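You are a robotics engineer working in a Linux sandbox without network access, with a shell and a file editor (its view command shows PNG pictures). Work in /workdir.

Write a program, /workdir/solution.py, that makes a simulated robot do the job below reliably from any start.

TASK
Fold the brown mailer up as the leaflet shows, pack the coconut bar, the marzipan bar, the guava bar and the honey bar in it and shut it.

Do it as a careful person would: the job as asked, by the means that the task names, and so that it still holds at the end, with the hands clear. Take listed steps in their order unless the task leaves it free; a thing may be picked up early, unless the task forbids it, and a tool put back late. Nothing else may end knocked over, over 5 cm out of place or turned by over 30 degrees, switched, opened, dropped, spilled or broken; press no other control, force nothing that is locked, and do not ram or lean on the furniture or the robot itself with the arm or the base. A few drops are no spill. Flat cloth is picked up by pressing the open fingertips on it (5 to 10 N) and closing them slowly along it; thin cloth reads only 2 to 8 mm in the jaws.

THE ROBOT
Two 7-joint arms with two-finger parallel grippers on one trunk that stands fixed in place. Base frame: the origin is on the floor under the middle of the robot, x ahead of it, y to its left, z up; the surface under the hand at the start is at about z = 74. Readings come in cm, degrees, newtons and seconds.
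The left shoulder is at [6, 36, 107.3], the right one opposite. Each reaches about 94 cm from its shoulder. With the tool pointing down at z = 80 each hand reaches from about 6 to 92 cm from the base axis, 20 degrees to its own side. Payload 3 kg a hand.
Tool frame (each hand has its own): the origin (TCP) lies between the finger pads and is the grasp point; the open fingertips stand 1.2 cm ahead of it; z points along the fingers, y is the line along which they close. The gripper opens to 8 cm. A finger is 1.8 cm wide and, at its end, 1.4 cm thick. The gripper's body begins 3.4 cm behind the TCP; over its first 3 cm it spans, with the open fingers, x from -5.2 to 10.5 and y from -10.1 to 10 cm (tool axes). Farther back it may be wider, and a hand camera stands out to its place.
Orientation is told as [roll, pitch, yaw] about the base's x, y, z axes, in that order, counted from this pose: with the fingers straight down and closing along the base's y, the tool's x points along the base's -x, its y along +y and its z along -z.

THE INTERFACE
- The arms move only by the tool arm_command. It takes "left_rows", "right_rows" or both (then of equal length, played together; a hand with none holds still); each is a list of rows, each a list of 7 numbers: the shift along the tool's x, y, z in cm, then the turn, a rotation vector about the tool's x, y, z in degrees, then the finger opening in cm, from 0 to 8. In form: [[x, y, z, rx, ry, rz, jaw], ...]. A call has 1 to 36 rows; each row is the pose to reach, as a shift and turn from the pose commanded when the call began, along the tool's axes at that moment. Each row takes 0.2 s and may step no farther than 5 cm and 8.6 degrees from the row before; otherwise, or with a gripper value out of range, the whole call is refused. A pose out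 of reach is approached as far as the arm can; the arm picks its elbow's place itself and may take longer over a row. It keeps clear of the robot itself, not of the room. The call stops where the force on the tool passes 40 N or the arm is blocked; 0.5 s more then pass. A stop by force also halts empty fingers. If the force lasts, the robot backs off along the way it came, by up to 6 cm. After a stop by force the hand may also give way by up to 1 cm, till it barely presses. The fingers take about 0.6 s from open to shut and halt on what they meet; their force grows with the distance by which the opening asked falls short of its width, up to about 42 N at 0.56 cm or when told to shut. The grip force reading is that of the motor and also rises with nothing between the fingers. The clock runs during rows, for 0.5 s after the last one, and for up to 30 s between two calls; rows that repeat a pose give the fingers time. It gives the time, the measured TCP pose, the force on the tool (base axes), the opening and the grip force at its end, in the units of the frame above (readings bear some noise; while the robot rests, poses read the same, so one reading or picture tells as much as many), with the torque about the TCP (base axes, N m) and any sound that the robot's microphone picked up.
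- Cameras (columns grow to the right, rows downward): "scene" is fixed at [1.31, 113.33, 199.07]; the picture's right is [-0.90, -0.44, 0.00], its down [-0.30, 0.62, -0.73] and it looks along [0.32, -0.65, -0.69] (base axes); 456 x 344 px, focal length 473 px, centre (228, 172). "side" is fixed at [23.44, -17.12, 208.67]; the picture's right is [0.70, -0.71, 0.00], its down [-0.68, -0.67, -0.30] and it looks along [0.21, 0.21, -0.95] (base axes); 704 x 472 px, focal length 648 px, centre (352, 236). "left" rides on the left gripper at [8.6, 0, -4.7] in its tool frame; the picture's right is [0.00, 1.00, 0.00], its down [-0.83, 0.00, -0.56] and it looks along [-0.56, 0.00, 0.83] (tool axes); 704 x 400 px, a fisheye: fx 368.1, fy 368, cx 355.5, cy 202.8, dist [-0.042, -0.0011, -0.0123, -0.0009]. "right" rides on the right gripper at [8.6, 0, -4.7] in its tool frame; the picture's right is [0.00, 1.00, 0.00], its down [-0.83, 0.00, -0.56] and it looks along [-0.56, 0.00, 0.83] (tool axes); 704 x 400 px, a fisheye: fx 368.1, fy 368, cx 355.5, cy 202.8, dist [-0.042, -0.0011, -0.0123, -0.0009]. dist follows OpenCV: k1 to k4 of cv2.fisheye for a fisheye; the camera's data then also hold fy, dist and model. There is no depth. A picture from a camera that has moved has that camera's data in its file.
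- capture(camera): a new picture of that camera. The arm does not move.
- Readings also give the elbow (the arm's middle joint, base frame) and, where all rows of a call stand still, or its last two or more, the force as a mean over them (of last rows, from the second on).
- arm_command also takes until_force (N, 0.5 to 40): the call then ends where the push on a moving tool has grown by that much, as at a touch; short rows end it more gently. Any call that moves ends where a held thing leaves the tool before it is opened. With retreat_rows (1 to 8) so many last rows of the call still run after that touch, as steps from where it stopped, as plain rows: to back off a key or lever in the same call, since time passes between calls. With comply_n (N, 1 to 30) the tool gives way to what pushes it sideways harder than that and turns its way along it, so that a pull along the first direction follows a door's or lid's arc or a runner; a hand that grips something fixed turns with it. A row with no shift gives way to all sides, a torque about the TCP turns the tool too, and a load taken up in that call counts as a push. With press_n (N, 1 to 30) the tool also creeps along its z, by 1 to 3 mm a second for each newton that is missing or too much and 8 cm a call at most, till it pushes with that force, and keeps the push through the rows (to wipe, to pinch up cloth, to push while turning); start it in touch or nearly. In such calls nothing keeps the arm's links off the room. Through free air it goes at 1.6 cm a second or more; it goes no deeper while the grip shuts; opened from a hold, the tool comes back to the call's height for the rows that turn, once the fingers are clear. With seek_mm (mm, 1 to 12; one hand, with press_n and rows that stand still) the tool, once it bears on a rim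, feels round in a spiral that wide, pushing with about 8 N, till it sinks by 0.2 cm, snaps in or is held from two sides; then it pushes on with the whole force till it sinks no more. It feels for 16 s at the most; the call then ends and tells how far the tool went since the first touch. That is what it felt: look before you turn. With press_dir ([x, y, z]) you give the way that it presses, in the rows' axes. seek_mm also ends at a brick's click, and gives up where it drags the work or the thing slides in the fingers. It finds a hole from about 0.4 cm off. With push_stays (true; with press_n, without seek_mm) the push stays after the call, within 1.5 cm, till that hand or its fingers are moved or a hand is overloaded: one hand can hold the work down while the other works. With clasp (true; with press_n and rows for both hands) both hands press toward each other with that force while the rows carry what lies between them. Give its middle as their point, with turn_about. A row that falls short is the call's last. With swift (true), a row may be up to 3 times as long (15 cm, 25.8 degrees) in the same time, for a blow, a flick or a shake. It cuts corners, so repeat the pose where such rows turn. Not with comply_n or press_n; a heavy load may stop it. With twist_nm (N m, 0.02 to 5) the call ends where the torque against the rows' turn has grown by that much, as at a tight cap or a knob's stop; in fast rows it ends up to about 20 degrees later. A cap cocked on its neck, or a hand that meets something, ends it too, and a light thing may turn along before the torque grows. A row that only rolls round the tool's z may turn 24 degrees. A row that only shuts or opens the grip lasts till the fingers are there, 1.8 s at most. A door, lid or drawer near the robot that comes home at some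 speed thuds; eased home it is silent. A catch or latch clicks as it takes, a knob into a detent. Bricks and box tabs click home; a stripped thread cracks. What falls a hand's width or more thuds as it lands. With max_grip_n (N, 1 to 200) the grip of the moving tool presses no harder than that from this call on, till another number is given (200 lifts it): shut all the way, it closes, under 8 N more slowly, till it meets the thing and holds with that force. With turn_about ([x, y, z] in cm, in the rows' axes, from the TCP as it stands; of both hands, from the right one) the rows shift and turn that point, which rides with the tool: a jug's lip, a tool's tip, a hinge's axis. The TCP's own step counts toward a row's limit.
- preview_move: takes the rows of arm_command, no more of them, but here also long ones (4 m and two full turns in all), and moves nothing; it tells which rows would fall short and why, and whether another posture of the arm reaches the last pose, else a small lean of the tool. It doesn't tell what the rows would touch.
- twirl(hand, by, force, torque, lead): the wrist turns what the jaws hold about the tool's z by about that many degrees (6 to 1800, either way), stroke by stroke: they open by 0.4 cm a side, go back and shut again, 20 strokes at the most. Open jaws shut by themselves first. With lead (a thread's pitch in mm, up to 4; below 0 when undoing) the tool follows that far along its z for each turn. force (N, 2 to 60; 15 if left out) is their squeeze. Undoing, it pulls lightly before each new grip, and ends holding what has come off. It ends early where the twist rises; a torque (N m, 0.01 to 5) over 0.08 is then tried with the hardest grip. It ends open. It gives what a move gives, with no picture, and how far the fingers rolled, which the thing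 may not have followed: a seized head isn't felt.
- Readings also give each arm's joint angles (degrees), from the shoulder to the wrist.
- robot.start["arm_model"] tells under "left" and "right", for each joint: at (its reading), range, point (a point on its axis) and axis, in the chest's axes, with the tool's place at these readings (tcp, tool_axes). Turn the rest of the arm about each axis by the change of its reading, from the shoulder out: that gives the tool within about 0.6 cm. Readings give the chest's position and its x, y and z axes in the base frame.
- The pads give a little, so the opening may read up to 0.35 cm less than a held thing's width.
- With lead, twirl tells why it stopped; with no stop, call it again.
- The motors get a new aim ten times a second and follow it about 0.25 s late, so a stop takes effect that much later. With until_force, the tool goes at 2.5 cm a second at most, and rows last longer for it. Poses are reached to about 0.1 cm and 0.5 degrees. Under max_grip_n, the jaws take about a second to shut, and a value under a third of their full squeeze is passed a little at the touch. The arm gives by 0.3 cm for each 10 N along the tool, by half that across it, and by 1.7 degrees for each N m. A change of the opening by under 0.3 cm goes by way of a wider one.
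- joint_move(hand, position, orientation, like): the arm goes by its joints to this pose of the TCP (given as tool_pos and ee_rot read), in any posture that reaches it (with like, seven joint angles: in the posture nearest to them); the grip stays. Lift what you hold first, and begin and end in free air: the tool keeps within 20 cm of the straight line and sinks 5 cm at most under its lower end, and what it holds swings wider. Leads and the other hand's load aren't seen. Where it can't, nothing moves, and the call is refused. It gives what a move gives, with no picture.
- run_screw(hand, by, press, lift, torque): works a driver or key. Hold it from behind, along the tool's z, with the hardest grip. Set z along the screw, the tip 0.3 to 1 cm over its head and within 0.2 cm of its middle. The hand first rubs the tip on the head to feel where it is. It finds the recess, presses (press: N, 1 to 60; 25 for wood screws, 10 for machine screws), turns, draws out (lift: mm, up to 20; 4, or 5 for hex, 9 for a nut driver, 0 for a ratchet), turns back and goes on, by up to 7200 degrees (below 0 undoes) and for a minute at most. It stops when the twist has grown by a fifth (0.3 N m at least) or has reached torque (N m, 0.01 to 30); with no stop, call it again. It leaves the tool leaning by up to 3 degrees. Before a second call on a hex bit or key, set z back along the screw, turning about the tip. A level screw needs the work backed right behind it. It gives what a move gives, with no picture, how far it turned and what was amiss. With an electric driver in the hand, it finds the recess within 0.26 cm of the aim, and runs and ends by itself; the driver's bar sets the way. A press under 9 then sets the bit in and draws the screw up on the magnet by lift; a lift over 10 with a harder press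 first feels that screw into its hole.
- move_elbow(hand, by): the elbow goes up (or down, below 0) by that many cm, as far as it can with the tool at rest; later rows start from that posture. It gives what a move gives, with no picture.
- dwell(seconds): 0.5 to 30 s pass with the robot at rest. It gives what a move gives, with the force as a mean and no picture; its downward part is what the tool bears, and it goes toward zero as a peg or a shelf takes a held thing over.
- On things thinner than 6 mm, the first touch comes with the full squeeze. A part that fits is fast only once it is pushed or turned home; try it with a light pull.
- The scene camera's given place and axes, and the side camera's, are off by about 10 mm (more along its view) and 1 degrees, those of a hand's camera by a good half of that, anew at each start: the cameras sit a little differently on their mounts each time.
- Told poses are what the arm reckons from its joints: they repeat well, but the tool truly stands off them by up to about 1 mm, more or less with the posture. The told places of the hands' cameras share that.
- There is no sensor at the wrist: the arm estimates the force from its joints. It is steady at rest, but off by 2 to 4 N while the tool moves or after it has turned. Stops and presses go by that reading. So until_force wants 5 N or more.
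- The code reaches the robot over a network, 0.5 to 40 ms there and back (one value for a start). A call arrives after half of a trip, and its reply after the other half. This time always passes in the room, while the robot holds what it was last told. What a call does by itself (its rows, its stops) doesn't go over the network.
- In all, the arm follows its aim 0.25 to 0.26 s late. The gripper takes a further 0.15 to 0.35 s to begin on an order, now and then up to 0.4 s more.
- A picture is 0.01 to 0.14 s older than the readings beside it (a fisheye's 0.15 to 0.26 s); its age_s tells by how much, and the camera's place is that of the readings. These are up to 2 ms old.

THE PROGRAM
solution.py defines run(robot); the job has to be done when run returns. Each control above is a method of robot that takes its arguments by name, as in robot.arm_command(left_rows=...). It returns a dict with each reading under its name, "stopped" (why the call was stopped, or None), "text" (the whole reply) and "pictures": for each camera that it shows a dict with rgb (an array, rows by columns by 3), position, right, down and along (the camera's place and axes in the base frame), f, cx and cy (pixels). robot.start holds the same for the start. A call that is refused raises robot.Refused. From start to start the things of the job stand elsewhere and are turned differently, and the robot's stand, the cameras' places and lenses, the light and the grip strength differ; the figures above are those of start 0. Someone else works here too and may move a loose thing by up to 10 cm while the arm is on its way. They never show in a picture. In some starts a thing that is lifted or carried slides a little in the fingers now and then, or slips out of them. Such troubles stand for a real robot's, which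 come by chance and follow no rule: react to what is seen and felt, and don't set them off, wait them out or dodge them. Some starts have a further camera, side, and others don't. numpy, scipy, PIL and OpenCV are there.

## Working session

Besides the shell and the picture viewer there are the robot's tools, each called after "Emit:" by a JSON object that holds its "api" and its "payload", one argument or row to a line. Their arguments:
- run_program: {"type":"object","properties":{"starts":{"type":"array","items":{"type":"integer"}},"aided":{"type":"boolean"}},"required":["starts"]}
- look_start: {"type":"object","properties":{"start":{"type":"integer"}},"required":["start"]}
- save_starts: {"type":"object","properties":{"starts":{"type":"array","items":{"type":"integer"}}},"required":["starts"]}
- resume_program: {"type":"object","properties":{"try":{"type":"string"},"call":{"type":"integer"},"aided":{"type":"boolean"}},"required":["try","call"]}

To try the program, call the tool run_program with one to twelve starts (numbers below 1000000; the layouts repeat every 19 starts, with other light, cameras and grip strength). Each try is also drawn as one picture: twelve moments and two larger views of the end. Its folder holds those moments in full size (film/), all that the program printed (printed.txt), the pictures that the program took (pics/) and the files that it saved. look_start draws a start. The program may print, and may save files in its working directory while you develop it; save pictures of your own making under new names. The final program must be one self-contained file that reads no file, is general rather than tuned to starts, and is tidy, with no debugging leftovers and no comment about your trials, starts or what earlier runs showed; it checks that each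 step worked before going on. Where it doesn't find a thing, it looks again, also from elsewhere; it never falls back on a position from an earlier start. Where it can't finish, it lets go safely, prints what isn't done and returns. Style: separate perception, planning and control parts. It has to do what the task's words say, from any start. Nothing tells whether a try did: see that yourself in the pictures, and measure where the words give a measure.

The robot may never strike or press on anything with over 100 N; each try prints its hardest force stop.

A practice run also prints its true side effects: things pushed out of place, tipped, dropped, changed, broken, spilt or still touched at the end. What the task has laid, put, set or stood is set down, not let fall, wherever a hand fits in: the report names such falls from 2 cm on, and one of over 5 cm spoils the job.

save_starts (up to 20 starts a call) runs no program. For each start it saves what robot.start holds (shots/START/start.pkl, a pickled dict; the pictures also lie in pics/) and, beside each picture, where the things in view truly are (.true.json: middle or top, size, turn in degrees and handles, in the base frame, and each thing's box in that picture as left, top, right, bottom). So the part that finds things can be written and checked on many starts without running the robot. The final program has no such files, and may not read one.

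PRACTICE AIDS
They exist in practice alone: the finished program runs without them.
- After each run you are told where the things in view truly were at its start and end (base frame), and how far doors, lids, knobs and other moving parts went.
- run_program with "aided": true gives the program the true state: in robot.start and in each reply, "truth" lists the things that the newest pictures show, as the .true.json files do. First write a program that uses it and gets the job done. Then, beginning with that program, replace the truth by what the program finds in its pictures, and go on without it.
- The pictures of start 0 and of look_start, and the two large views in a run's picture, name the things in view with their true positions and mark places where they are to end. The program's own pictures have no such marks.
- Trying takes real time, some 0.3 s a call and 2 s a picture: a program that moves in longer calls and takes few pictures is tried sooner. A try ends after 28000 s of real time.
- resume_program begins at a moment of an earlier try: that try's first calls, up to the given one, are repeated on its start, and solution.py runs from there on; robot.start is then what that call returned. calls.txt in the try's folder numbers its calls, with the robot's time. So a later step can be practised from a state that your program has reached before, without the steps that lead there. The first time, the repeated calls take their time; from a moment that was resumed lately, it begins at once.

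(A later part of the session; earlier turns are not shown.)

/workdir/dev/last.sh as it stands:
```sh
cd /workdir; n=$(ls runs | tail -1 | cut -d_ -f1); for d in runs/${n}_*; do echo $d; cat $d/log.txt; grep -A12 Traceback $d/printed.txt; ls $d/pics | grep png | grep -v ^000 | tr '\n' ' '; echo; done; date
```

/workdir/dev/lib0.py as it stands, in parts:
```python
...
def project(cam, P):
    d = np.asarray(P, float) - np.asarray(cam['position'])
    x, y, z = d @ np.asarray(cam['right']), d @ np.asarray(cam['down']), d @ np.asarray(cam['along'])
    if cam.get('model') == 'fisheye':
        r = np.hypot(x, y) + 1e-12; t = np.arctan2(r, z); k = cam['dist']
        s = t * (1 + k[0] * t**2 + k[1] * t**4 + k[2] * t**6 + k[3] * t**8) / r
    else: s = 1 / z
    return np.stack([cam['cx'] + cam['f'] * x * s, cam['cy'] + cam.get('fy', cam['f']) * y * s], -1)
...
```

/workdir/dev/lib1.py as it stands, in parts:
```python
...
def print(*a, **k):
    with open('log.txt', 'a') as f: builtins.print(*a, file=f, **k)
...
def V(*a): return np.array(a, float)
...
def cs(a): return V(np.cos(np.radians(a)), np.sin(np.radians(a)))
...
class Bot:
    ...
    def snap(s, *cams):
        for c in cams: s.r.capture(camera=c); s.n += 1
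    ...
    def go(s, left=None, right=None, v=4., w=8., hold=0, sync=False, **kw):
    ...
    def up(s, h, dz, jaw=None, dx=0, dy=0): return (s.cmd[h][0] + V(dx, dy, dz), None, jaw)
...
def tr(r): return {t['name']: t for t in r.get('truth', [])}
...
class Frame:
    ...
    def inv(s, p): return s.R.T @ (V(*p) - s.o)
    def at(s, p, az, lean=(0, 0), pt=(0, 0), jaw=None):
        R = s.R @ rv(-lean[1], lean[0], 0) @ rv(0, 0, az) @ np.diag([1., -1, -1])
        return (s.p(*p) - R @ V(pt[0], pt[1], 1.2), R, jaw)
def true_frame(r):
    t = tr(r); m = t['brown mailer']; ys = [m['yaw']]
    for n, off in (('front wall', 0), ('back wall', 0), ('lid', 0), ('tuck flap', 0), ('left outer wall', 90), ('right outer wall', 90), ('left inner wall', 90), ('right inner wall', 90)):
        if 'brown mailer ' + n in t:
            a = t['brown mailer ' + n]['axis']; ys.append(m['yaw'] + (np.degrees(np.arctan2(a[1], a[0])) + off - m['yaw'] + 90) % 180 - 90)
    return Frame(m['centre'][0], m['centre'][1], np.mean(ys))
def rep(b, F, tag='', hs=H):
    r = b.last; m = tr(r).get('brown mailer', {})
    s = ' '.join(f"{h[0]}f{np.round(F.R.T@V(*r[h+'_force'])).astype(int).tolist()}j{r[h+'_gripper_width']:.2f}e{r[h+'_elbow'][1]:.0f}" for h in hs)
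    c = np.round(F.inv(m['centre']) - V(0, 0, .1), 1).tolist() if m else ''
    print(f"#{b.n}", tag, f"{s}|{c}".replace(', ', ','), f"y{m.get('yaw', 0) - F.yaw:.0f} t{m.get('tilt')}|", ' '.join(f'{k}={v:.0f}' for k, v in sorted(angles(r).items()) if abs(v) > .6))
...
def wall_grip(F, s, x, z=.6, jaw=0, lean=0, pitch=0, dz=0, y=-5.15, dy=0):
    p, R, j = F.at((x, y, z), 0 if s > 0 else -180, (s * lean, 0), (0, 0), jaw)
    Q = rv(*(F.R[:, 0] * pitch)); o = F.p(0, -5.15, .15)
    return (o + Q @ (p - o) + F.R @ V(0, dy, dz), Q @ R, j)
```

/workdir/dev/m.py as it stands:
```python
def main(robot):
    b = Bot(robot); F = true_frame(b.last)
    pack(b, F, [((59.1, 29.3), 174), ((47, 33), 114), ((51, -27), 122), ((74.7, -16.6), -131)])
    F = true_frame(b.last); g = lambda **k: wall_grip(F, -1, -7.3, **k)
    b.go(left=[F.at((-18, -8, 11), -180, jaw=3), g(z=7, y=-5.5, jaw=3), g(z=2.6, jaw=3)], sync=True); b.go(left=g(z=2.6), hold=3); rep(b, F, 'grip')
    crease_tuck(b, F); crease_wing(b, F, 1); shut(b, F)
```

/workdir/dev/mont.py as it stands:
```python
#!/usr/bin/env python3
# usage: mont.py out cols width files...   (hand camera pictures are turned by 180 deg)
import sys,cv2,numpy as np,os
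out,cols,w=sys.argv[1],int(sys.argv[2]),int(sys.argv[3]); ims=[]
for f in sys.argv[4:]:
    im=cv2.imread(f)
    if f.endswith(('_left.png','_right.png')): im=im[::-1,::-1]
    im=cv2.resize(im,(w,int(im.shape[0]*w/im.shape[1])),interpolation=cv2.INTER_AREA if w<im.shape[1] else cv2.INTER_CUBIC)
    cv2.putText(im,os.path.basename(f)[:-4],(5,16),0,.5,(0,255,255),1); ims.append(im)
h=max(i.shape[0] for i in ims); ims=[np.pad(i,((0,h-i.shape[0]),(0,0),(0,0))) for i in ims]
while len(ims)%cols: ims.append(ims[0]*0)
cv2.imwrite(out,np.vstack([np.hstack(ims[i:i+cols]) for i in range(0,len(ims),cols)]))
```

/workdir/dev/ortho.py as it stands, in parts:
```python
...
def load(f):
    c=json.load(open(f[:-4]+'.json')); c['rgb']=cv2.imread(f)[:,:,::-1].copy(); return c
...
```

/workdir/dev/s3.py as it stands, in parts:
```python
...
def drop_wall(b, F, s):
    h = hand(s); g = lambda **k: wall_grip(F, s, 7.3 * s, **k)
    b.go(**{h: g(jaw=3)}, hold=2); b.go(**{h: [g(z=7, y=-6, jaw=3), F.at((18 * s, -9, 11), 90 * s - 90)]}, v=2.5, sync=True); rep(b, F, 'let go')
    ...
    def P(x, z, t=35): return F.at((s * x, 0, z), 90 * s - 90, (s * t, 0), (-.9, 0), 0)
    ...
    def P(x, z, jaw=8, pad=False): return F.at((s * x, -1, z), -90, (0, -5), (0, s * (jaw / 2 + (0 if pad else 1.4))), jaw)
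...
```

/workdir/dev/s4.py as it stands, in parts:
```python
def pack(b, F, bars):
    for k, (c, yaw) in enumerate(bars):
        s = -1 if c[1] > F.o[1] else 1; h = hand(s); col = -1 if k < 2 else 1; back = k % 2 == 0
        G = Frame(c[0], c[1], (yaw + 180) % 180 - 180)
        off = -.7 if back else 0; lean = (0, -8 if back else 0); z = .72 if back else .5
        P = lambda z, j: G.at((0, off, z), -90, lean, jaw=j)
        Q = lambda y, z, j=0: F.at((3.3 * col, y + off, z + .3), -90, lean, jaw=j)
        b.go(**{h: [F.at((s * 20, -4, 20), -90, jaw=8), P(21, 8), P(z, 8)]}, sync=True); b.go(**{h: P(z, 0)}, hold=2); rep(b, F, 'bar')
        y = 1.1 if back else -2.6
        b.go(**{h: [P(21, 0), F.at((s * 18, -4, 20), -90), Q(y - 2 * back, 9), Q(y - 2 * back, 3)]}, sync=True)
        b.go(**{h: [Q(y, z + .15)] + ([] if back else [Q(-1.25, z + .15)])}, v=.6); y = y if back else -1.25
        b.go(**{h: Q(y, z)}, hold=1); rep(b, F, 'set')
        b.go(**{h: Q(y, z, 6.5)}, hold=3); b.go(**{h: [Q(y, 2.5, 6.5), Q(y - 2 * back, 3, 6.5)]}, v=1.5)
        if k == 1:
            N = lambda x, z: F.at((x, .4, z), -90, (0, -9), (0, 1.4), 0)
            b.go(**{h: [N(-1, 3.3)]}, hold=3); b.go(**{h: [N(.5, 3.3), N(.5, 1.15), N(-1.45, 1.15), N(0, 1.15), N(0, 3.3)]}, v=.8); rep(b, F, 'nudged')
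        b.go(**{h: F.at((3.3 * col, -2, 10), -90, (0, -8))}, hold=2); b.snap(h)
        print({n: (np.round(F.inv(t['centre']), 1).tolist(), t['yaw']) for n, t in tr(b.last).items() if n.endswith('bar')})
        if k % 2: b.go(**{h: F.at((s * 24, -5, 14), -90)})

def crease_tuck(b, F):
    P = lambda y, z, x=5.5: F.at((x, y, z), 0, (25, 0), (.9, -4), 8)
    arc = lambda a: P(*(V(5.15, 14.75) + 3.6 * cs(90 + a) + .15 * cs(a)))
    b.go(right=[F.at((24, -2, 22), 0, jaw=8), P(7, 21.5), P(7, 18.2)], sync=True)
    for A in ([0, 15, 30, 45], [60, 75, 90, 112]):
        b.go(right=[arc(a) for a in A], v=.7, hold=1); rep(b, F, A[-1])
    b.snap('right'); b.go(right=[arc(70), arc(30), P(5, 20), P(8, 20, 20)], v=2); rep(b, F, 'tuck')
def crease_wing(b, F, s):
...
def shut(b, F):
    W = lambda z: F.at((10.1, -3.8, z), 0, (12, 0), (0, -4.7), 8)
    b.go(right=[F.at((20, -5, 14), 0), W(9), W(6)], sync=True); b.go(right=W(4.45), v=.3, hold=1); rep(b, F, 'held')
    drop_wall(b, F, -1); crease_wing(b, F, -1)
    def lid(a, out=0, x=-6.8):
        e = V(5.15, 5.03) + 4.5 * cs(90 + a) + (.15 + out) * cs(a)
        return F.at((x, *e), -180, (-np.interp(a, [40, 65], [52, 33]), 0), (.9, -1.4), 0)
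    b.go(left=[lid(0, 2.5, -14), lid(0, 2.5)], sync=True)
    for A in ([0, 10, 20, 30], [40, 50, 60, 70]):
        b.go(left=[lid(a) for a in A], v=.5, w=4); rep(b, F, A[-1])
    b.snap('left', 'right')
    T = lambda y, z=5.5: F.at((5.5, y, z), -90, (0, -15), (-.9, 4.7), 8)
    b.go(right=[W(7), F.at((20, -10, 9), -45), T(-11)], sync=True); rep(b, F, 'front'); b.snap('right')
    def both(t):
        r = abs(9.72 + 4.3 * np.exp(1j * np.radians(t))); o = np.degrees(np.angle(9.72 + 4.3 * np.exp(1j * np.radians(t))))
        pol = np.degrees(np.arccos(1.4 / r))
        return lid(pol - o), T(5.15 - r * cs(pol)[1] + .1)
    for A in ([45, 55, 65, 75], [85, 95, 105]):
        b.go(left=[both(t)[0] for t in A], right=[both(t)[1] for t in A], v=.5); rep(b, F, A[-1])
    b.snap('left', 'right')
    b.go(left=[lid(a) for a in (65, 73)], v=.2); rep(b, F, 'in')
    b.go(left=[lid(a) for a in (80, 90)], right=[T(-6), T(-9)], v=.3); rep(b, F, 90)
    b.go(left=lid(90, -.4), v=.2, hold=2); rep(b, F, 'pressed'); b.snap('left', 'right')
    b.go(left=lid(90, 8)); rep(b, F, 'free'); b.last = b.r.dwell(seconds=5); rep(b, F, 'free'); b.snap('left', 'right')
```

View /workdir/v/a.png

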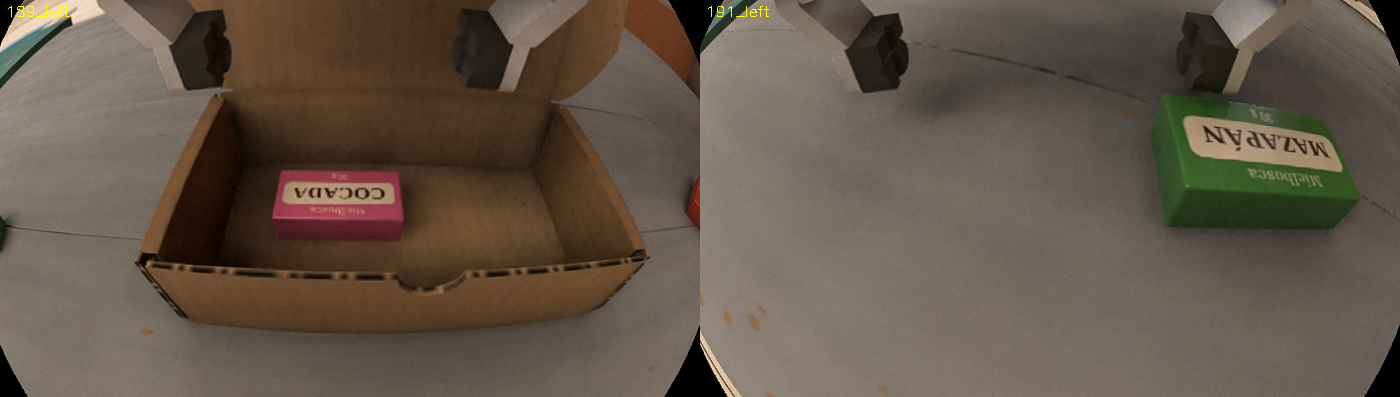

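```bash
cd /workdir && python3 - <<'E'
s=open('/workdir/dev/s4.py').read()
s=s.replace("    for k, (c, yaw) in enumerate(bars):\n","    for k, (c, yaw) in enumerate(bars):\n        if c is None: continue\n")
s=s.replace("P(21, 8), P(z, 8)]}, sync=True);","P(21, 8), P(5, 8)]}, sync=True)\n        t = tr(b.last)[('coconut', 'marzipan', 'guava', 'honey')[k] + ' bar']; print(t['centre']); G = Frame(*t['centre'][:2], (t['yaw'] + 180) % 180 - 180)\n        b.go(**{h: [P(5, 8), P(z, 8)]}, v=2, hold=1);")
open('/workdir/dev/s4.py','w').write(s)
E
sed -i 's/((59.1, 29.3), 174)/(None, 0)/' dev/m.py
cat dev/lib1.py dev/s2.py dev/s3.py dev/s4.py dev/m.py > solution.py
```

```text
(no output)
```

Emit:
{"api": "resume_program", "payload": {
  "try": "028_start0",
  "call": 141,
  "aided": true
}}

```text
start 0: the program ran to its end; ended at 420 s after 53 calls; force stops 1, the hardest at 45 N; side effects: parcel front is still touched; parcel right roll is still touched; picture: runs/029_start0/film.png
truly, at the start (base frame, cm): brown mailer middle [46.9, 6.9, 74.1], turned -70.0 degrees; coconut bar middle [59.1, 29.3, 74.8], turned 174.0 degrees; brown mailer inside top [47.3, 7.1, 74.3], turned -70.0 degrees; marzipan bar middle [47.0, 33.0, 74.8], turned 114.0 degrees; guava bar middle [51.0, -27.0, 74.8], turned 122.0 degrees; honey bar middle [74.7, -16.6, 74.8], turned -131.0 degrees; brown mailer left back ear middle [49.8, 20.5, 74.1], turned to 0.0 degrees (shut 90.0, open 0.0); brown mailer left lid wing middle [57.5, 22.0, 74.1], turned to 0.0 degrees (shut 90.0, open 0.0); brown mailer left inner wall middle [40.7, 23.6, 74.1], turned to 0.0 degrees (shut 90.0, open 0.0); brown mailer left wall top middle [41.6, 21.1, 74.1], turned to 0.0 degrees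 (shut 90.0, open 0.0); brown mailer left outer wall middle [42.6, 18.5, 74.1], turned to -0.0 degrees (shut 90.0, open 0.0); brown mailer right inner wall middle [53.1, -9.7, 74.1], turned to 0.0 degrees (shut 90.0, open 0.0); brown mailer right wall top middle [52.2, -7.2, 74.1], turned to 0.0 degrees (shut 90.0, open 0.0); brown mailer left front ear middle [35.8, 15.3, 74.1], turned to -0.0 degrees (shut 90.0, open 0.0); brown mailer back wall middle [54.0, 9.6, 74.1], turned to -0.0 degrees (shut 90.0, open 0.0); brown mailer lid middle [61.0, 12.2, 74.1], turned to -0.0 degrees (shut 90.0, open 0.0)
truly, at the end (base frame, cm): brown mailer middle [50.3, 0.7, 74.2], turned -91.0 degrees; coconut bar middle [52.8, 5.9, 75.2], turned 84.0 degrees; brown mailer inside top [50.7, 0.7, 74.3], turned -91.0 degrees; marzipan bar middle [48.7, 6.5, 75.2], turned 90.0 degrees; guava bar middle [51.8, -2.4, 75.1], turned 88.0 degrees; honey bar middle [48.6, -2.1, 75.1], turned -92.0 degrees; brown mailer left front ear middle [47.3, 10.3, 76.7], turned to 89.4 degrees (shut 90.0, open 0.0); brown mailer left inner wall middle [50.5, 9.8, 76.7], turned to 89.3 degrees (shut 90.0, open 0.0); brown mailer left wall top middle [50.5, 10.2, 79.1], turned to 89.9 degrees (shut 90.0, open 0.0); brown mailer left outer wall middle [50.5, 10.5, 76.6], turned to 89.4 degrees (shut 90.0, open 0.0); brown mailer right front ear middle [46.9, -8.8, 76.7], turned to 89.4 degrees (shut 90.0, open 0.0); brown mailer front wall middle [44.9, 0.8, 76.6], turned to 83.7 degrees (shut 90.0, open 0.0); brown mailer right wall top middle [50.1, -8.8, 79.1], turned to 89.8 degrees (shut 90.0, open 0.0); brown mailer right outer wall middle [50.1, -9.2, 76.6], turned to 89.4 degrees (shut 90.0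, open 0.0); brown mailer right inner wall middle [50.1, -8.5, 76.7], turned to 89.3 degrees (shut 90.0, open 0.0); brown mailer right lid wing middle [53.4, -8.0, 84.1], turned to 93.8 degrees (shut 90.0, open 0.0)
truly, parts that move: brown mailer left back ear turns from 90 (shut) to 0 (open) degrees: 0 at the start, 0 to 89.4 on the way, 89.4 at the end; brown mailer left lid wing turns from 90 (shut) to 0 (open) degrees: 0 at the start, -1.3 to 0.1 on the way, -1.2 at the end; brown mailer left inner wall turns from 90 (shut) to 0 (open) degrees: 0 at the start, 0 to 89.3 on the way, 89.3 at the end; brown mailer left wall top turns from 90 (shut) to 0 (open) degrees: 0 at the start, 0 to 90.2 on the way, 89.9 at the end; brown mailer left outer wall turns from 90 (shut) to 0 (open) degrees: -0 at the start, -0 to 89.4 on the way, 89.4 at the end; brown mailer right inner wall turns from 90 (shut) to 0 (open) degrees: 0 at the start, 0 to 89.5 on the way, 89.3 at the end; brown mailer right wall top turns from 90 (shut) to 0 (open) degrees: 0 at the start, 0 to 89.8 on the way, 89.8 at the end; brown mailer left front ear turns from 90 (shut) to 0 (open) degrees: -0 at the start, -0 to 89.4 on the way, 89.4 at the end
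```

```bash
sh /workdir/dev/last.sh | sed -E 's/ (l|r)(be|fe|i|o|t)=(89|90)//g'
```

```text
runs/029_start0
[47.5, 26.5, 74.8]
#3 bar lf[1,0,0]j5.92e27 rf[2,0,2]j2.97e-35|[0.0,0.0,-0.0] y-0 t0| F=89
#6 set lf[1,0,0]j5.92e19 rf[2,-1,0]j2.97e-35|[0.0,0.0,-0.0] y-0 t0| B=87 F=89
#10 nudged lf[-1,-1,-1]j0.00e17 rf[1,0,1]j2.97e-35|[-0.5,-0.0,-0.0] y-0 t0| B=87 F=89
{'coconut bar': ([-4.1, 2.0, 1.1], 88.0), 'marzipan bar': ([-4.1, -1.3, 1.1], 91.0), 'guava bar': ([28.3, 1.4, 0.8], 122.0), 'honey bar': ([17.6, 25.0, 0.8], -131.0)}
[51.0, -27.0, 74.8]
#16 bar lf[0,0,1]j0.00e36 rf[1,0,2]j5.90e-30|[-0.5,-0.0,-0.0] y-0 t0| T=1
#19 set lf[0,-1,0]j0.00e36 rf[1,-3,3]j5.90e-20|[-0.2,-0.0,-0.0] y-0 t0| B=87 F=89
{'coconut bar': ([-4.8, 2.2, 1.1], 87.0), 'marzipan bar': ([-5.3, -1.8, 1.1], 93.0), 'guava bar': ([3.5, 1.1, 1.1], 89.0), 'honey bar': ([17.6, 25.0, 0.8], -131.0)}
[74.7, -16.6, 74.8]
#26 bar lf[-1,1,0]j0.00e36 rf[-1,-3,3]j5.90e-24|[0.6,-0.1,-0.0] y-0 t0| B=87
#29 set lf[0,0,0]j0.00e36 rf[-1,-3,6]j5.90e-20|[0.6,-0.1,-0.0] y-0 t0| B=87 F=88
{'coconut bar': ([-4.9, 2.3, 1.1], 87.0), 'marzipan bar': ([-5.3, -1.8, 1.1], 93.0), 'guava bar': ([3.6, 1.8, 1.1], 89.0), 'honey bar': ([3.3, -1.4, 1.1], -91.0)}
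#36 grip lf[-1,-1,3]j0.26e20 rf[1,-1,4]j6.49e-35|[-0.0,0.2,0.1] y1 t0| B=87 F=88
#38 45 lf[-2,-6,2]j0.26e20 rf[2,6,8]j8.01e-29|[0.1,-0.1,-0.0] y-1 t0| B=88 F=89 L=9 T=15 lw=-1
#39 112 lf[-5,-14,4]j0.31e20 rf[3,20,21]j8.01e-27|[0.3,-0.6,-0.0] y-4 t0| F=86 L=17 T=4 lw=-1
#41 tuck lf[0,-2,6]j0.26e20 rf[0,1,0]j8.01e-33|[0.2,0.2,0.5] y-0 t3| B=87 F=89 L=4 lw=-1
#42 behind lf[0,-1,5]j0.26e20 rf[1,0,0]j0.00e-26|[0.2,0.2,0.5] y1 t3| F=89
#43 60 lf[0,0,6]j0.26e20 rf[1,1,2]j5.02e-26|[-0.0,0.3,0.4] y1 t2| F=89 rw=56
#44 pinch lf[-5,-3,6]j0.26e20 rf[6,2,0]j0.44e-25|[0.1,0.1,0.5] y-0 t3| F=89 L=1 rw=172
#47 wing lf[-2,-1,5]j0.26e20 rf[-1,2,1]j8.01e-28|[0.1,0.2,0.4] y1 t2| B=90 F=89 lw=-1 rw=94
#50 held lf[-2,0,2]j0.26e20 rf[1,-3,16]j7.94e-28|[-0.1,0.2,-0.0] y1 t0| B=90 F=89 lw=-1 rw=94
  !! 51 ['stopped in row 2 (left hand): the force on the tool passed its limit at 45 N (the readings are from after the stop); the commanded pose is now the measured one']
[-2.7, 1.4, 3.5] [-2.3, -1.9, 13.7] {'li': 89.3, 'lt': 89.9, 'lo': 89.4, 'F': 83.7, 'rt': 89.8, 'ro': 89.4, 'ri': 89.3, 'lw': -1.2, 'rw': 93.8, 'B': 89.9}
HALT
203_left.png 215_right.png 226_right.png 234_right.png 240_right.png 243_right.png 247_left.png 248_right.png 
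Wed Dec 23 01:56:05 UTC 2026
```

```bash
cd /workdir && P=runs/029_start0/pics; python3 dev/mont.py v/a.png 2 600 $P/226_right.png $P/234_right.png $P/240_right.png $P/247_left.png
```

```text
(no output)
```

View /workdir/v/a.png

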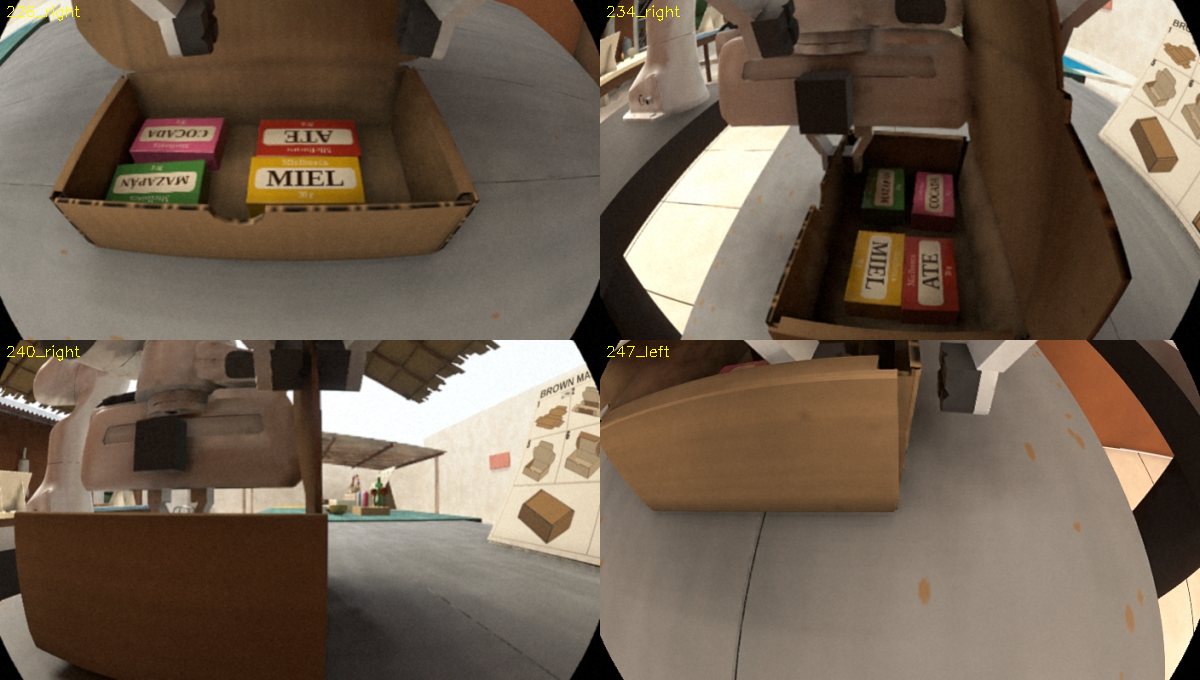

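```bash
cd /workdir && cp dev/m.py dev/m_pack.py && cat > dev/m.py <<'E'
def main(robot):
    import time
    b = Bot(robot); F = true_frame(b.last); h = 'right'
    def watch(j, n=1, **kw):
        out = []
        r = robot.arm_command(right_rows=[[0, 0, .02 * (i + 1) / len(j), 0, 0, 0, q] for i, q in enumerate(j)], **kw); out.append((r['clock'], r['right_gripper_width']))
        for k in range(n):
            r = robot.dwell(seconds=.5); out.append((r['clock'], r['right_gripper_width']))
        print(j, kw, out, r['right_finger_force'], {n[:3]: np.round(F.inv(t['centre'])[:2], 1).tolist() for n, t in tr(r).items() if n.endswith(('bar', 'mailer'))})
    watch([0]); watch([5.5]); watch([6.0]); watch([6.35]); watch([0]); watch([6.7], 2); watch([0]); watch([6.5], 2)
E
cat dev/lib1.py dev/s2.py dev/s3.py dev/s4.py dev/m.py > solution.py
```

```text
(no output)
```

Emit:
{"api": "resume_program", "payload": {
  "try": "029_start0",
  "call": 160,
  "aided": true
}}

```text
start 0: the program ran to its end; ended at 375 s after 18 calls; force stops 0; side effects: none; picture: runs/030_start0/film.png
truly, at the start (base frame, cm): brown mailer middle [46.9, 6.9, 74.1], turned -70.0 degrees; coconut bar middle [59.1, 29.3, 74.8], turned 174.0 degrees; brown mailer inside top [47.3, 7.1, 74.3], turned -70.0 degrees; marzipan bar middle [47.0, 33.0, 74.8], turned 114.0 degrees; guava bar middle [51.0, -27.0, 74.8], turned 122.0 degrees; honey bar middle [74.7, -16.6, 74.8], turned -131.0 degrees; brown mailer left back ear middle [49.8, 20.5, 74.1], turned to 0.0 degrees (shut 90.0, open 0.0); brown mailer left lid wing middle [57.5, 22.0, 74.1], turned to 0.0 degrees (shut 90.0, open 0.0); brown mailer left inner wall middle [40.7, 23.6, 74.1], turned to 0.0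 degrees (shut 90.0, open 0.0); brown mailer left wall top middle [41.6, 21.1, 74.1], turned to 0.0 degrees (shut 90.0, open 0.0); brown mailer left outer wall middle [42.6, 18.5, 74.1], turned to -0.0 degrees (shut 90.0, open 0.0); brown mailer right inner wall middle [53.1, -9.7, 74.1], turned to 0.0 degrees (shut 90.0, open 0.0); brown mailer right wall top middle [52.2, -7.2, 74.1], turned to 0.0 degrees (shut 90.0, open 0.0); brown mailer left front ear middle [35.8, 15.3, 74.1], turned to -0.0 degrees (shut 90.0, open 0.0); brown mailer back wall middle [54.0, 9.6, 74.1], turned to -0.0 degrees (shut 90.0, open 0.0); brown mailer lid middle [61.0, 12.2, 74.1], turned to -0.0 degrees (shut 90.0, open 0.0)
truly, at the end (base frame, cm): brown mailer middle [49.8, 0.8, 74.1], turned -91.0 degrees; coconut bar middle [52.4, 6.2, 75.1], turned 90.0 degrees; marzipan bar middle [48.6, 6.0, 75.1], turned 94.0 degrees; honey bar middle [74.7, -16.6, 74.8], turned -131.0 degrees; brown mailer back wall middle [55.1, 0.7, 76.6], turned to 87.2 degrees (shut 90.0, open 0.0); brown mailer right inner wall middle [49.7, -8.3, 76.7], turned to 89.3 degrees (shut 90.0, open 0.0); brown mailer front wall middle [44.4, 0.9, 76.6], turned to 83.8 degrees (shut 90.0, open 0.0); brown mailer right outer wall middle [49.7, -9.0, 76.6], turned to 89.4 degrees (shut 90.0, open 0.0); brown mailer right wall top middle [49.7, -8.7, 79.1], turned to 89.8 degrees (shut 90.0, open 0.0); brown mailer right front ear middle [46.5, -8.7, 76.7], turned to 89.4 degrees (shut 90.0, open 0.0); brown mailer lid middle [55.5, 0.7, 84.0], turned to -0.5 degrees (shut 90.0, open 0.0); brown mailer left inner wall middle [50.0, 10.0, 76.7], turned to 89.1 degrees (shut 90.0, open 0.0); brown mailer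 right lid wing middle [55.4, -9.7, 84.1], turned to 0.1 degrees (shut 90.0, open 0.0); brown mailer left outer wall middle [50.0, 10.7, 76.6], turned to 89.4 degrees (shut 90.0, open 0.0); brown mailer left wall top middle [50.0, 10.3, 79.1], turned to 90.1 degrees (shut 90.0, open 0.0); brown mailer tuck flap middle [55.9, 0.7, 91.1], turned to 1.1 degrees (shut 90.0, open 0.0)
truly, parts that move: brown mailer left back ear turns from 90 (shut) to 0 (open) degrees: 0 at the start, 0 to 0 on the way, 0 at the end; brown mailer left lid wing turns from 90 (shut) to 0 (open) degrees: 0 at the start, 0 to 0.1 on the way, 0.1 at the end; brown mailer left inner wall turns from 90 (shut) to 0 (open) degrees: 0 at the start, 0 to 89.1 on the way, 89.1 at the end; brown mailer left wall top turns from 90 (shut) to 0 (open) degrees: 0 at the start, 0 to 90.2 on the way, 90.1 at the end; brown mailer left outer wall turns from 90 (shut) to 0 (open) degrees: -0 at the start, -0 to 89.4 on the way, 89.4 at the end; brown mailer right inner wall turns from 90 (shut) to 0 (open) degrees: 0 at the start, 0 to 89.3 on the way, 89.3 at the end; brown mailer right wall top turns from 90 (shut) to 0 (open) degrees: 0 at the start, 0 to 89.8 on the way, 89.8 at the end; brown mailer left front ear turns from 90 (shut) to 0 (open) degrees: -0 at the start, -0 to -0 on the way, -0 at the end
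```

```bash
sh /workdir/dev/last.sh; cd /workdir && python3 - <<'E'
s=open('/workdir/dev/s4.py').read()
s=s.replace("V(5.15, 14.75) + 3.6 * cs(90 + a)","V(3.4, 14.6) + 3.5 * cs(90 + a)").replace("[60, 75, 90, 112]","[60, 75, 90, 108]")
s=s.replace("    drop_wall(b, F, -1); crease_wing","    b.go(left=(None, None, 3), hold=2); b.go(left=[wall_grip(F, -1, -7.3, z=7, y=-6, jaw=3), F.at((-20, -8, 13), -180)], sync=True); crease_wing")
open('/workdir/dev/s4.py','w').write(s)
E
cat > dev/m.py <<'E'
def main(robot):
    b = Bot(robot); F = true_frame(b.last); b.go(left=b.up('left', -.3, 0), v=.2)
    crease_tuck(b, F); crease_wing(b, F, 1); shut(b, F)
E
cat dev/lib1.py dev/s2.py dev/s3.py dev/s4.py dev/m.py > solution.py
```

```text
runs/030_start0
[0] {} [(355.9, 5.9), (357.0, 5.9)] 42.2 {'bro': [0.0, 0.0], 'coc': [-3.8, 2.1], 'mar': [-3.9, -1.3], 'gua': [3.6, 1.1], 'hon': [17.8, 25.0]}
[5.5] {} [(358.2, 5.92), (359.2, 5.92)] 25.8 {'bro': [0.0, 0.0], 'coc': [-3.8, 2.1], 'mar': [-3.9, -1.3], 'gua': [3.6, 1.1], 'hon': [17.8, 25.0]}
[6.0] {} [(360.7, 6.03), (361.7, 6.03)] 0.1 {'bro': [0.7, -0.1], 'coc': [-4.7, 2.4], 'mar': [-4.5, -1.3], 'gua': [3.6, 1.2], 'hon': [17.8, 25.0]}
[6.35] {} [(362.9, 6.31), (364.0, 6.31)] 0.0 {'bro': [0.7, -0.1], 'coc': [-4.7, 2.4], 'mar': [-4.5, -1.3], 'gua': [3.6, 1.2], 'hon': [17.8, 25.0]}
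[0] {} [(365.4, 5.92), (366.4, 5.92)] 41.8 {'bro': [0.7, -0.1], 'coc': [-4.7, 2.4], 'mar': [-4.5, -1.3], 'gua': [3.6, 1.2], 'hon': [17.8, 25.0]}
[6.7] {} [(367.6, 6.71), (368.6, 6.71), (369.6, 6.71)] 0.0 {'bro': [0.7, -0.1], 'coc': [-4.7, 2.4], 'mar': [-4.5, -1.3], 'gua': [3.6, 1.2], 'hon': [17.8, 25.0]}
[0] {} [(371.2, 5.92), (372.3, 5.92)] 41.7 {'bro': [0.7, -0.1], 'coc': [-4.7, 2.4], 'mar': [-4.5, -1.3], 'gua': [3.6, 1.2], 'hon': [17.8, 25.0]}
[6.5] {} [(373.4, 6.51), (374.4, 6.51), (375.5, 6.51)] 0.1 {'bro': [0.7, -0.1], 'coc': [-4.7, 2.4], 'mar': [-4.5, -1.3], 'gua': [3.6, 1.2], 'hon': [17.8, 25.0]}

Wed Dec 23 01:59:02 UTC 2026ls: cannot access 'runs/030_start0/pics': No such file or directory
```

Emit:
{"api": "resume_program", "payload": {
  "try": "029_start0",
  "call": 177,
  "aided": true
}}

```text
start 0: the program ran to its end; ended at 399 s after 6 calls; force stops 1, the hardest at 42 N; side effects: parcel front is still touched; parcel flap is still touched; picture: runs/031_start0/film.png
truly, at the start (base frame, cm): brown mailer middle [46.9, 6.9, 74.1], turned -70.0 degrees; coconut bar middle [59.1, 29.3, 74.8], turned 174.0 degrees; brown mailer inside top [47.3, 7.1, 74.3], turned -70.0 degrees; marzipan bar middle [47.0, 33.0, 74.8], turned 114.0 degrees; guava bar middle [51.0, -27.0, 74.8], turned 122.0 degrees; honey bar middle [74.7, -16.6, 74.8], turned -131.0 degrees; brown mailer left back ear middle [49.8, 20.5, 74.1], turned to 0.0 degrees (shut 90.0, open 0.0); brown mailer left lid wing middle [57.5, 22.0, 74.1], turned to 0.0 degrees (shut 90.0, open 0.0); brown mailer left inner wall middle [40.7, 23.6, 74.1], turned to 0.0 degrees (shut 90.0, open 0.0); brown mailer left wall top middle [41.6, 21.1, 74.1], turned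 to 0.0 degrees (shut 90.0, open 0.0); brown mailer left outer wall middle [42.6, 18.5, 74.1], turned to -0.0 degrees (shut 90.0, open 0.0); brown mailer right inner wall middle [53.1, -9.7, 74.1], turned to 0.0 degrees (shut 90.0, open 0.0); brown mailer right wall top middle [52.2, -7.2, 74.1], turned to 0.0 degrees (shut 90.0, open 0.0); brown mailer left front ear middle [35.8, 15.3, 74.1], turned to -0.0 degrees (shut 90.0, open 0.0); brown mailer back wall middle [54.0, 9.6, 74.1], turned to -0.0 degrees (shut 90.0, open 0.0); brown mailer lid middle [61.0, 12.2, 74.1], turned to -0.0 degrees (shut 90.0, open 0.0)
truly, at the end (base frame, cm): brown mailer middle [49.1, 0.3, 74.2], turned -94.0 degrees; coconut bar middle [51.8, 5.5, 75.2], turned 84.0 degrees; brown mailer inside top [49.5, 0.2, 74.3], turned -94.0 degrees; marzipan bar middle [47.8, 6.1, 75.2], turned 88.0 degrees; guava bar middle [50.1, -2.8, 75.2], turned 87.0 degrees; honey bar middle [46.7, -2.2, 75.2], turned -97.0 degrees; brown mailer left inner wall middle [49.7, 9.4, 76.7], turned to 89.1 degrees (shut 90.0, open 0.0); brown mailer left wall top middle [49.7, 9.8, 79.1], turned to 90.1 degrees (shut 90.0, open 0.0); brown mailer left outer wall middle [49.7, 10.1, 76.6], turned to 89.4 degrees (shut 90.0, open 0.0); brown mailer front wall middle [43.9, 0.6, 76.6], turned to 88.8 degrees (shut 90.0, open 0.0); brown mailer tuck flap middle [52.4, 0.0, 90.8], turned to 29.5 degrees (shut 90.0, open 0.0); brown mailer left back ear middle [52.7, 9.6, 76.6], turned to 89.4 degrees (shut 90.0, open 0.0); brown mailer right lid wing middle [53.3, -10.5, 84.2], turned to 0.1 degrees (shut 90.0, open 0.0); brown mailer lid middle [54.0, -0.1, 84.1], turned to 6.9 degrees (shut 90.0, open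 0.0); brown mailer left lid wing middle [54.7, 10.4, 84.2], turned to -1.5 degrees (shut 90.0, open 0.0); brown mailer back wall middle [54.3, -0.1, 76.7], turned to 87.5 degrees (shut 90.0, open 0.0)
truly, parts that move: brown mailer left back ear turns from 90 (shut) to 0 (open) degrees: 0 at the start, 0 to 89.4 on the way, 89.4 at the end; brown mailer left lid wing turns from 90 (shut) to 0 (open) degrees: 0 at the start, -1.5 to 0.1 on the way, -1.5 at the end; brown mailer left inner wall turns from 90 (shut) to 0 (open) degrees: 0 at the start, 0 to 89.1 on the way, 89.1 at the end; brown mailer left wall top turns from 90 (shut) to 0 (open) degrees: 0 at the start, 0 to 90.1 on the way, 90.1 at the end; brown mailer left outer wall turns from 90 (shut) to 0 (open) degrees: -0 at the start, -0 to 89.4 on the way, 89.4 at the end; brown mailer right inner wall turns from 90 (shut) to 0 (open) degrees: 0 at the start, 0 to 89.3 on the way, 89.3 at the end; brown mailer right wall top turns from 90 (shut) to 0 (open) degrees: 0 at the start, 0 to 89.8 on the way, 89.8 at the end; brown mailer left front ear turns from 90 (shut) to 0 (open) degrees: -0 at the start, -0 to -0 on the way, -0 at the end
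```

```bash
sh /workdir/dev/last.sh | sed -E 's/ (l|r)(be|fe|i|o|t)=(89|90)//g'
```

```text
runs/031_start0
#3 45 lf[-4,-8,11]j0.29e20 rf[7,16,14]j8.01e-30|[0.3,-0.5,0.2] y-4 t2| B=87 F=88 L=10 T=15 lw=-2
  !! 4 ['stopped in row 6 (right hand): the force on the tool passed its limit at 42 N (the readings are from after the stop); the commanded pose is now the measured one']
[-7.6, 2.5, 8.7] [7.5, 0.0, 5.7] {'li': 89.1, 'lt': 90.1, 'lo': 89.4, 'F': 88.8, 'T': 29.4, 'rw': 0.1, 'L': 6.9, 'lw': -1.5, 'B': 87.5, 'rt': 89.8}
HALT
239_left.png 240_right.png 
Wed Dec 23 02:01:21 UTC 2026
```

```bash
cd /workdir && P=runs/031_start0/pics; python3 dev/mont.py v/a.png 2 700 $P/239_left.png $P/240_right.png; cat runs/030_start0/printed.txt | head
```

```text
(no output)
```

View /workdir/v/a.png

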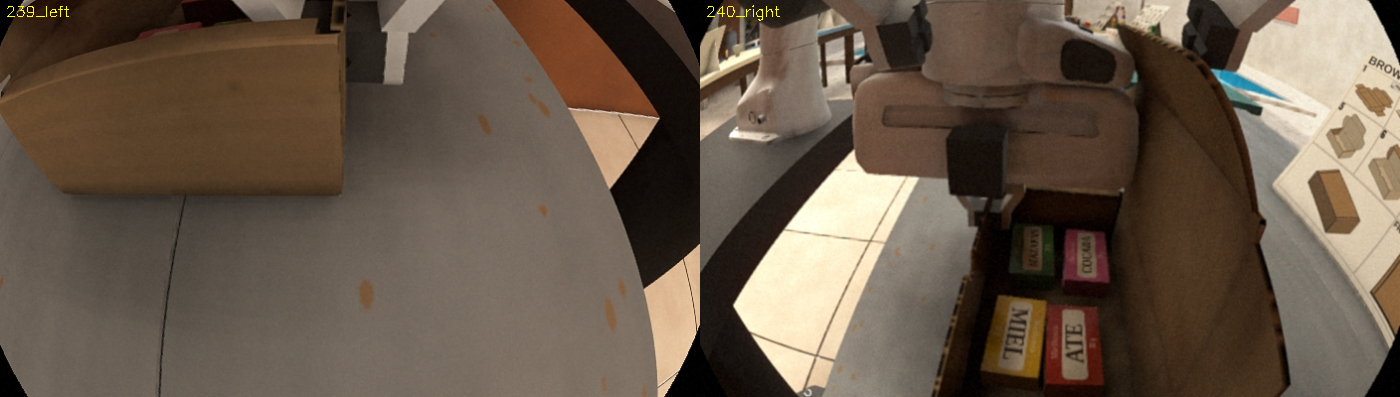

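```bash
cd /workdir && cat > dev/m.py <<'E'
def main(robot):
    b = Bot(robot); F = Frame(50, 0, -90)
    b.go(left=F.at((-22, 0, 25), -180, (-55, 0)), right=F.at((18, 0, 18), 0), sync=True); b.snap('left')
    b.go(right=F.at((18, 0, 18), -90), sync=True); b.snap('left')
    b.go(right=F.at((22, 0, 25), 0, (55, 0)), left=F.at((-18, 0, 18), -180), sync=True); b.snap('right')
    b.go(left=F.at((-18, 0, 18), -90), sync=True); b.snap('right')
E
cat dev/lib1.py dev/m.py > solution.py
```

```text
(no output)
```

Emit:
{"api": "run_program", "payload": {
  "starts": [0],
  "aided": true
}}

```text
start 0: the program ran to its end; ended at 15 s after 8 calls; force stops 0; side effects: none; picture: runs/032_start0/film.png
truly, at the start (base frame, cm): brown mailer middle [46.9, 6.9, 74.1], turned -70.0 degrees; coconut bar middle [59.1, 29.3, 74.8], turned 174.0 degrees; brown mailer inside top [47.3, 7.1, 74.3], turned -70.0 degrees; marzipan bar middle [47.0, 33.0, 74.8], turned 114.0 degrees; guava bar middle [51.0, -27.0, 74.8], turned 122.0 degrees; honey bar middle [74.7, -16.6, 74.8], turned -131.0 degrees; brown mailer left back ear middle [49.8, 20.5, 74.1], turned to 0.0 degrees (shut 90.0, open 0.0); brown mailer left lid wing middle [57.5, 22.0, 74.1], turned to 0.0 degrees (shut 90.0, open 0.0); brown mailer left inner wall middle [40.7, 23.6, 74.1], turned to 0.0 degrees (shut 90.0, open 0.0); brown mailer left wall top middle [41.6, 21.1, 74.1], turned to 0.0 degrees (shut 90.0, open 0.0); brown mailer left outer wall middle [42.6, 18.5, 74.1], turned to -0.0 degrees (shut 90.0, open 0.0); brown mailer right inner wall middle [53.1, -9.7, 74.1], turned to 0.0 degrees (shut 90.0, open 0.0); brown mailer right wall top middle [52.2, -7.2, 74.1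], turned to 0.0 degrees (shut 90.0, open 0.0); brown mailer left front ear middle [35.8, 15.3, 74.1], turned to -0.0 degrees (shut 90.0, open 0.0); brown mailer back wall middle [54.0, 9.6, 74.1], turned to -0.0 degrees (shut 90.0, open 0.0); brown mailer lid middle [61.0, 12.2, 74.1], turned to -0.0 degrees (shut 90.0, open 0.0)
truly, at the end (base frame, cm): brown mailer middle [46.9, 6.9, 74.1], turned -70.0 degrees; coconut bar middle [59.1, 29.3, 74.8], turned 174.0 degrees; brown mailer inside top [47.3, 7.1, 74.3], turned -70.0 degrees; marzipan bar middle [47.0, 33.0, 74.8], turned 114.0 degrees; guava bar middle [51.0, -27.0, 74.8], turned 122.0 degrees; honey bar middle [74.7, -16.6, 74.8], turned -131.0 degrees; brown mailer left back ear middle [49.8, 20.5, 74.1], turned to 0.0 degrees (shut 90.0, open 0.0); brown mailer left outer wall middle [42.6, 18.5, 74.1], turned to -0.0 degrees (shut 90.0, open 0.0); brown mailer left lid wing middle [57.5, 22.0, 74.1], turned to 0.0 degrees (shut 90.0, open 0.0); brown mailer left wall top middle [41.6, 21.1, 74.1], turned to 0.0 degrees (shut 90.0, open 0.0); brown mailer back wall middle [54.0, 9.6, 74.1], turned to -0.0 degrees (shut 90.0, open 0.0); brown mailer left inner wall middle [40.7, 23.6, 74.1], turned to 0.0 degrees (shut 90.0, open 0.0); brown mailer lid middle [61.0, 12.2, 74.1], turned to -0.0 degrees (shut 90.0, open 0.0); brown mailer left front ear middle [35.8, 15.3, 74.1], turned to -0.0 degrees (shut 90.0, open 0.0); brown mailer front wall middle [39.8, 4.3, 74.1], turned to 0.0 degrees (shut 90.0, open 0.0); brown mailer tuck flap middle [67.6, 14.6, 74.1], turned to -0.0 degrees (shut 90.0, open 0.0)
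truly, parts that move: brown mailer left back ear turns from 90 (shut) to 0 (open) degrees: 0 at the start, 0 to 0 on the way, 0 at the end; brown mailer left lid wing turns from 90 (shut) to 0 (open) degrees: 0 at the start, 0 to 0 on the way, 0 at the end; brown mailer left inner wall turns from 90 (shut) to 0 (open) degrees: 0 at the start, 0 to 0 on the way, 0 at the end; brown mailer left wall top turns from 90 (shut) to 0 (open) degrees: 0 at the start, 0 to 0 on the way, 0 at the end; brown mailer left outer wall turns from 90 (shut) to 0 (open) degrees: -0 at the start, -0 to -0 on the way, -0 at the end; brown mailer right inner wall turns from 90 (shut) to 0 (open) degrees: 0 at the start, 0 to 0 on the way, 0 at the end; brown mailer right wall top turns from 90 (shut) to 0 (open) degrees: 0 at the start, 0 to 0 on the way, 0 at the end; brown mailer left front ear turns from 90 (shut) to 0 (open) degrees: -0 at the start, -0 to -0 on the way, -0 at the end
```

```bash
cd /workdir && sh dev/last.sh; grep -n "def project" -A16 dev/lib0.py; cat dev/ortho.py | head -30; cat runs/032_start0/pics/003_left.json | head -c 900
```

```text
runs/032_start0
002_left.png 005_left.png 007_right.png 010_right.png 
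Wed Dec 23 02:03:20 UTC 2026
53:def project(cam, P):
54-    d = np.asarray(P, float) - np.asarray(cam['position'])
55-    x, y, z = d @ np.asarray(cam['right']), d @ np.asarray(cam['down']), d @ np.asarray(cam['along'])
56-    if cam.get('model') == 'fisheye':
57-        r = np.hypot(x, y) + 1e-12; t = np.arctan2(r, z); k = cam['dist']
58-        s = t * (1 + k[0] * t**2 + k[1] * t**4 + k[2] * t**6 + k[3] * t**8) / r
59-    else: s = 1 / z
60-    return np.stack([cam['cx'] + cam['f'] * x * s, cam['cy'] + cam.get('fy', cam['f']) * y * s], -1)
61-CAM_P = V(8.6, 0, -4.7); CAM_R = np.array([[0, 1, 0], [-.827, 0, -.562], [-.562, 0, .827]]).T
62-def campose(eye, at, down):
63-    a = at - eye; a /= np.linalg.norm(a); d = down - a * (down @ a); d /= np.linalg.norm(d)
64-    R = Rot.from_matrix(np.array([np.cross(d, a), d, a]).T @ CAM_R.T).as_matrix()
65-    return eye - R @ CAM_P, R
66-SHORT = {'front wall':'F','back wall':'B','lid':'L','tuck flap':'T','left front ear':'lfe','right front ear':'rfe','left back ear':'lbe','right back ear':'rbe','left outer wall':'lo','right outer wall':'ro','left wall top':'lt','right wall top':'rt','left inner wall':'li','right inner wall':'ri','left lid wing':'lw','right lid wing':'rw'}
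67-def tr(r): return {t['name']: t for t in r.get('truth', [])}
68-def angles(r): return {SHORT[n[13:]]: t['now'] for n, t in tr(r).items() if 'now' in t}
69-class Frame:
import sys; sys.path.insert(0,'/workdir/dev')
from lib0 import *
def load(f):
    c=json.load(open(f[:-4]+'.json')); c['rgb']=cv2.imread(f)[:,:,::-1].copy(); return c
if __name__=='__main__':
    c=load(sys.argv[1]); S=32
    xs=np.arange(-22,22,1/S); ys=np.arange(26,-12,-1/S); X,Y=np.meshgrid(xs,ys)
    a=np.radians(-69.6); P=np.stack([46.9+X*np.cos(a)-Y*np.sin(a),6.93+X*np.sin(a)+Y*np.cos(a),X*0+74.3],-1)
    uv=project(c,P).astype(np.float32); im=cv2.remap(c['rgb'][:,:,::-1].copy(),uv[...,0],uv[...,1],cv2.INTER_CUBIC)
    for x in range(-20,21,5):
        for y in range(-10,26,5):
            cv2.drawMarker(im,(int((x+22)*S),int((26-y)*S)),(255,0,0),0,8)
    cv2.imwrite('v/b.png',im)cat: runs/032_start0/log.txt: No such file or directory
cat: runs/032_start0/pics/003_left.json: No such file or directory
```

```bash
cd /workdir && cat > dev/hv.py <<'E'
import sys; sys.path.insert(0,'/workdir/dev')
from ortho import *
out=[]
for f,y in (('002_left',-18),('005_left',-18),('007_right',18),('010_right',18)):
    c=load(f'runs/032_start0/pics/{f}.png'); S=12
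    X,Z=np.meshgrid(np.arange(-15,15,1/S),np.arange(36,-2,-1/S))
    uv=project(c,np.stack([50+X,X*0+y,92+Z],-1)).astype(np.float32); im=cv2.remap(c['rgb'][:,:,::-1].copy(),uv[...,0],uv[...,1],cv2.INTER_CUBIC)
    for x in range(-10,11,5):
        for z in range(0,36,5): cv2.drawMarker(im,(int((x+15)*S),int((36-z)*S)),(0,255,0),0,6)
    out.append(im)
cv2.imwrite('v/b.png',np.hstack(out))
E
python3 dev/hv.py
```

```text
(no output)
```

View /workdir/v/b.png

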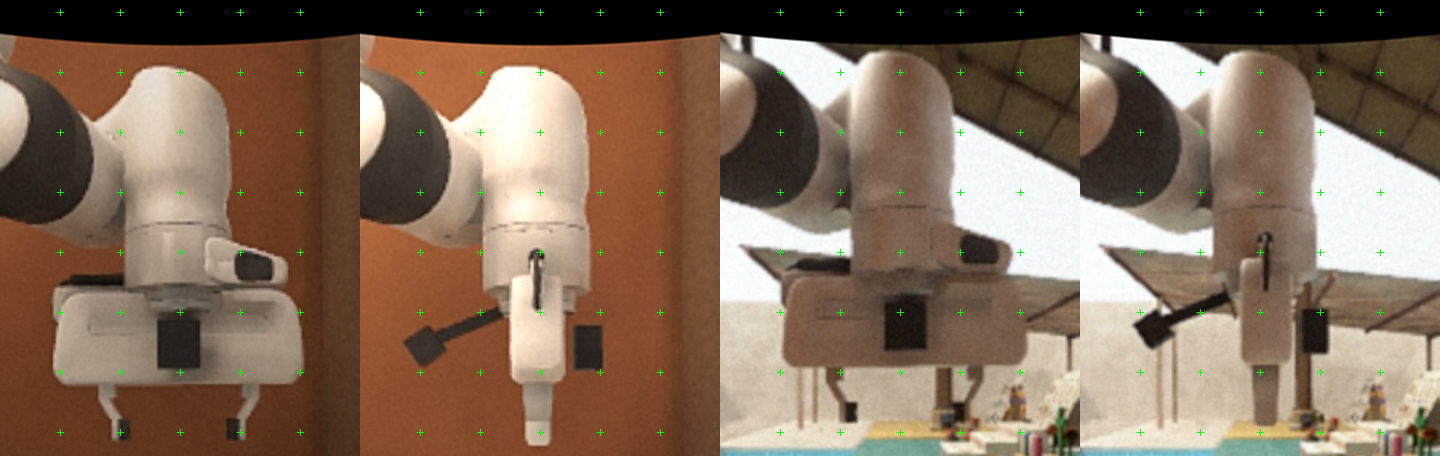

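```bash
cd /workdir
cat > dev/m.py <<'E'
def main(robot):
    b = Bot(robot); F = true_frame(b.last); g = lambda **k: wall_grip(F, -1, -7, lean=18, **k)
    b.go(left=(None, None, 3), hold=2); b.go(left=[g(z=3, jaw=3), g(z=1.9, jaw=3)], hold=1); b.go(left=g(z=1.9), hold=3); b.go(left=g(z=1.5), v=.2); rep(b, F, 'grip')
    crease_tuck(b, F); crease_wing(b, F, 1); shut(b, F)
E
cat dev/lib1.py dev/s2.py dev/s3.py dev/s4.py dev/m.py > solution.py
```

```text
(no output)
```

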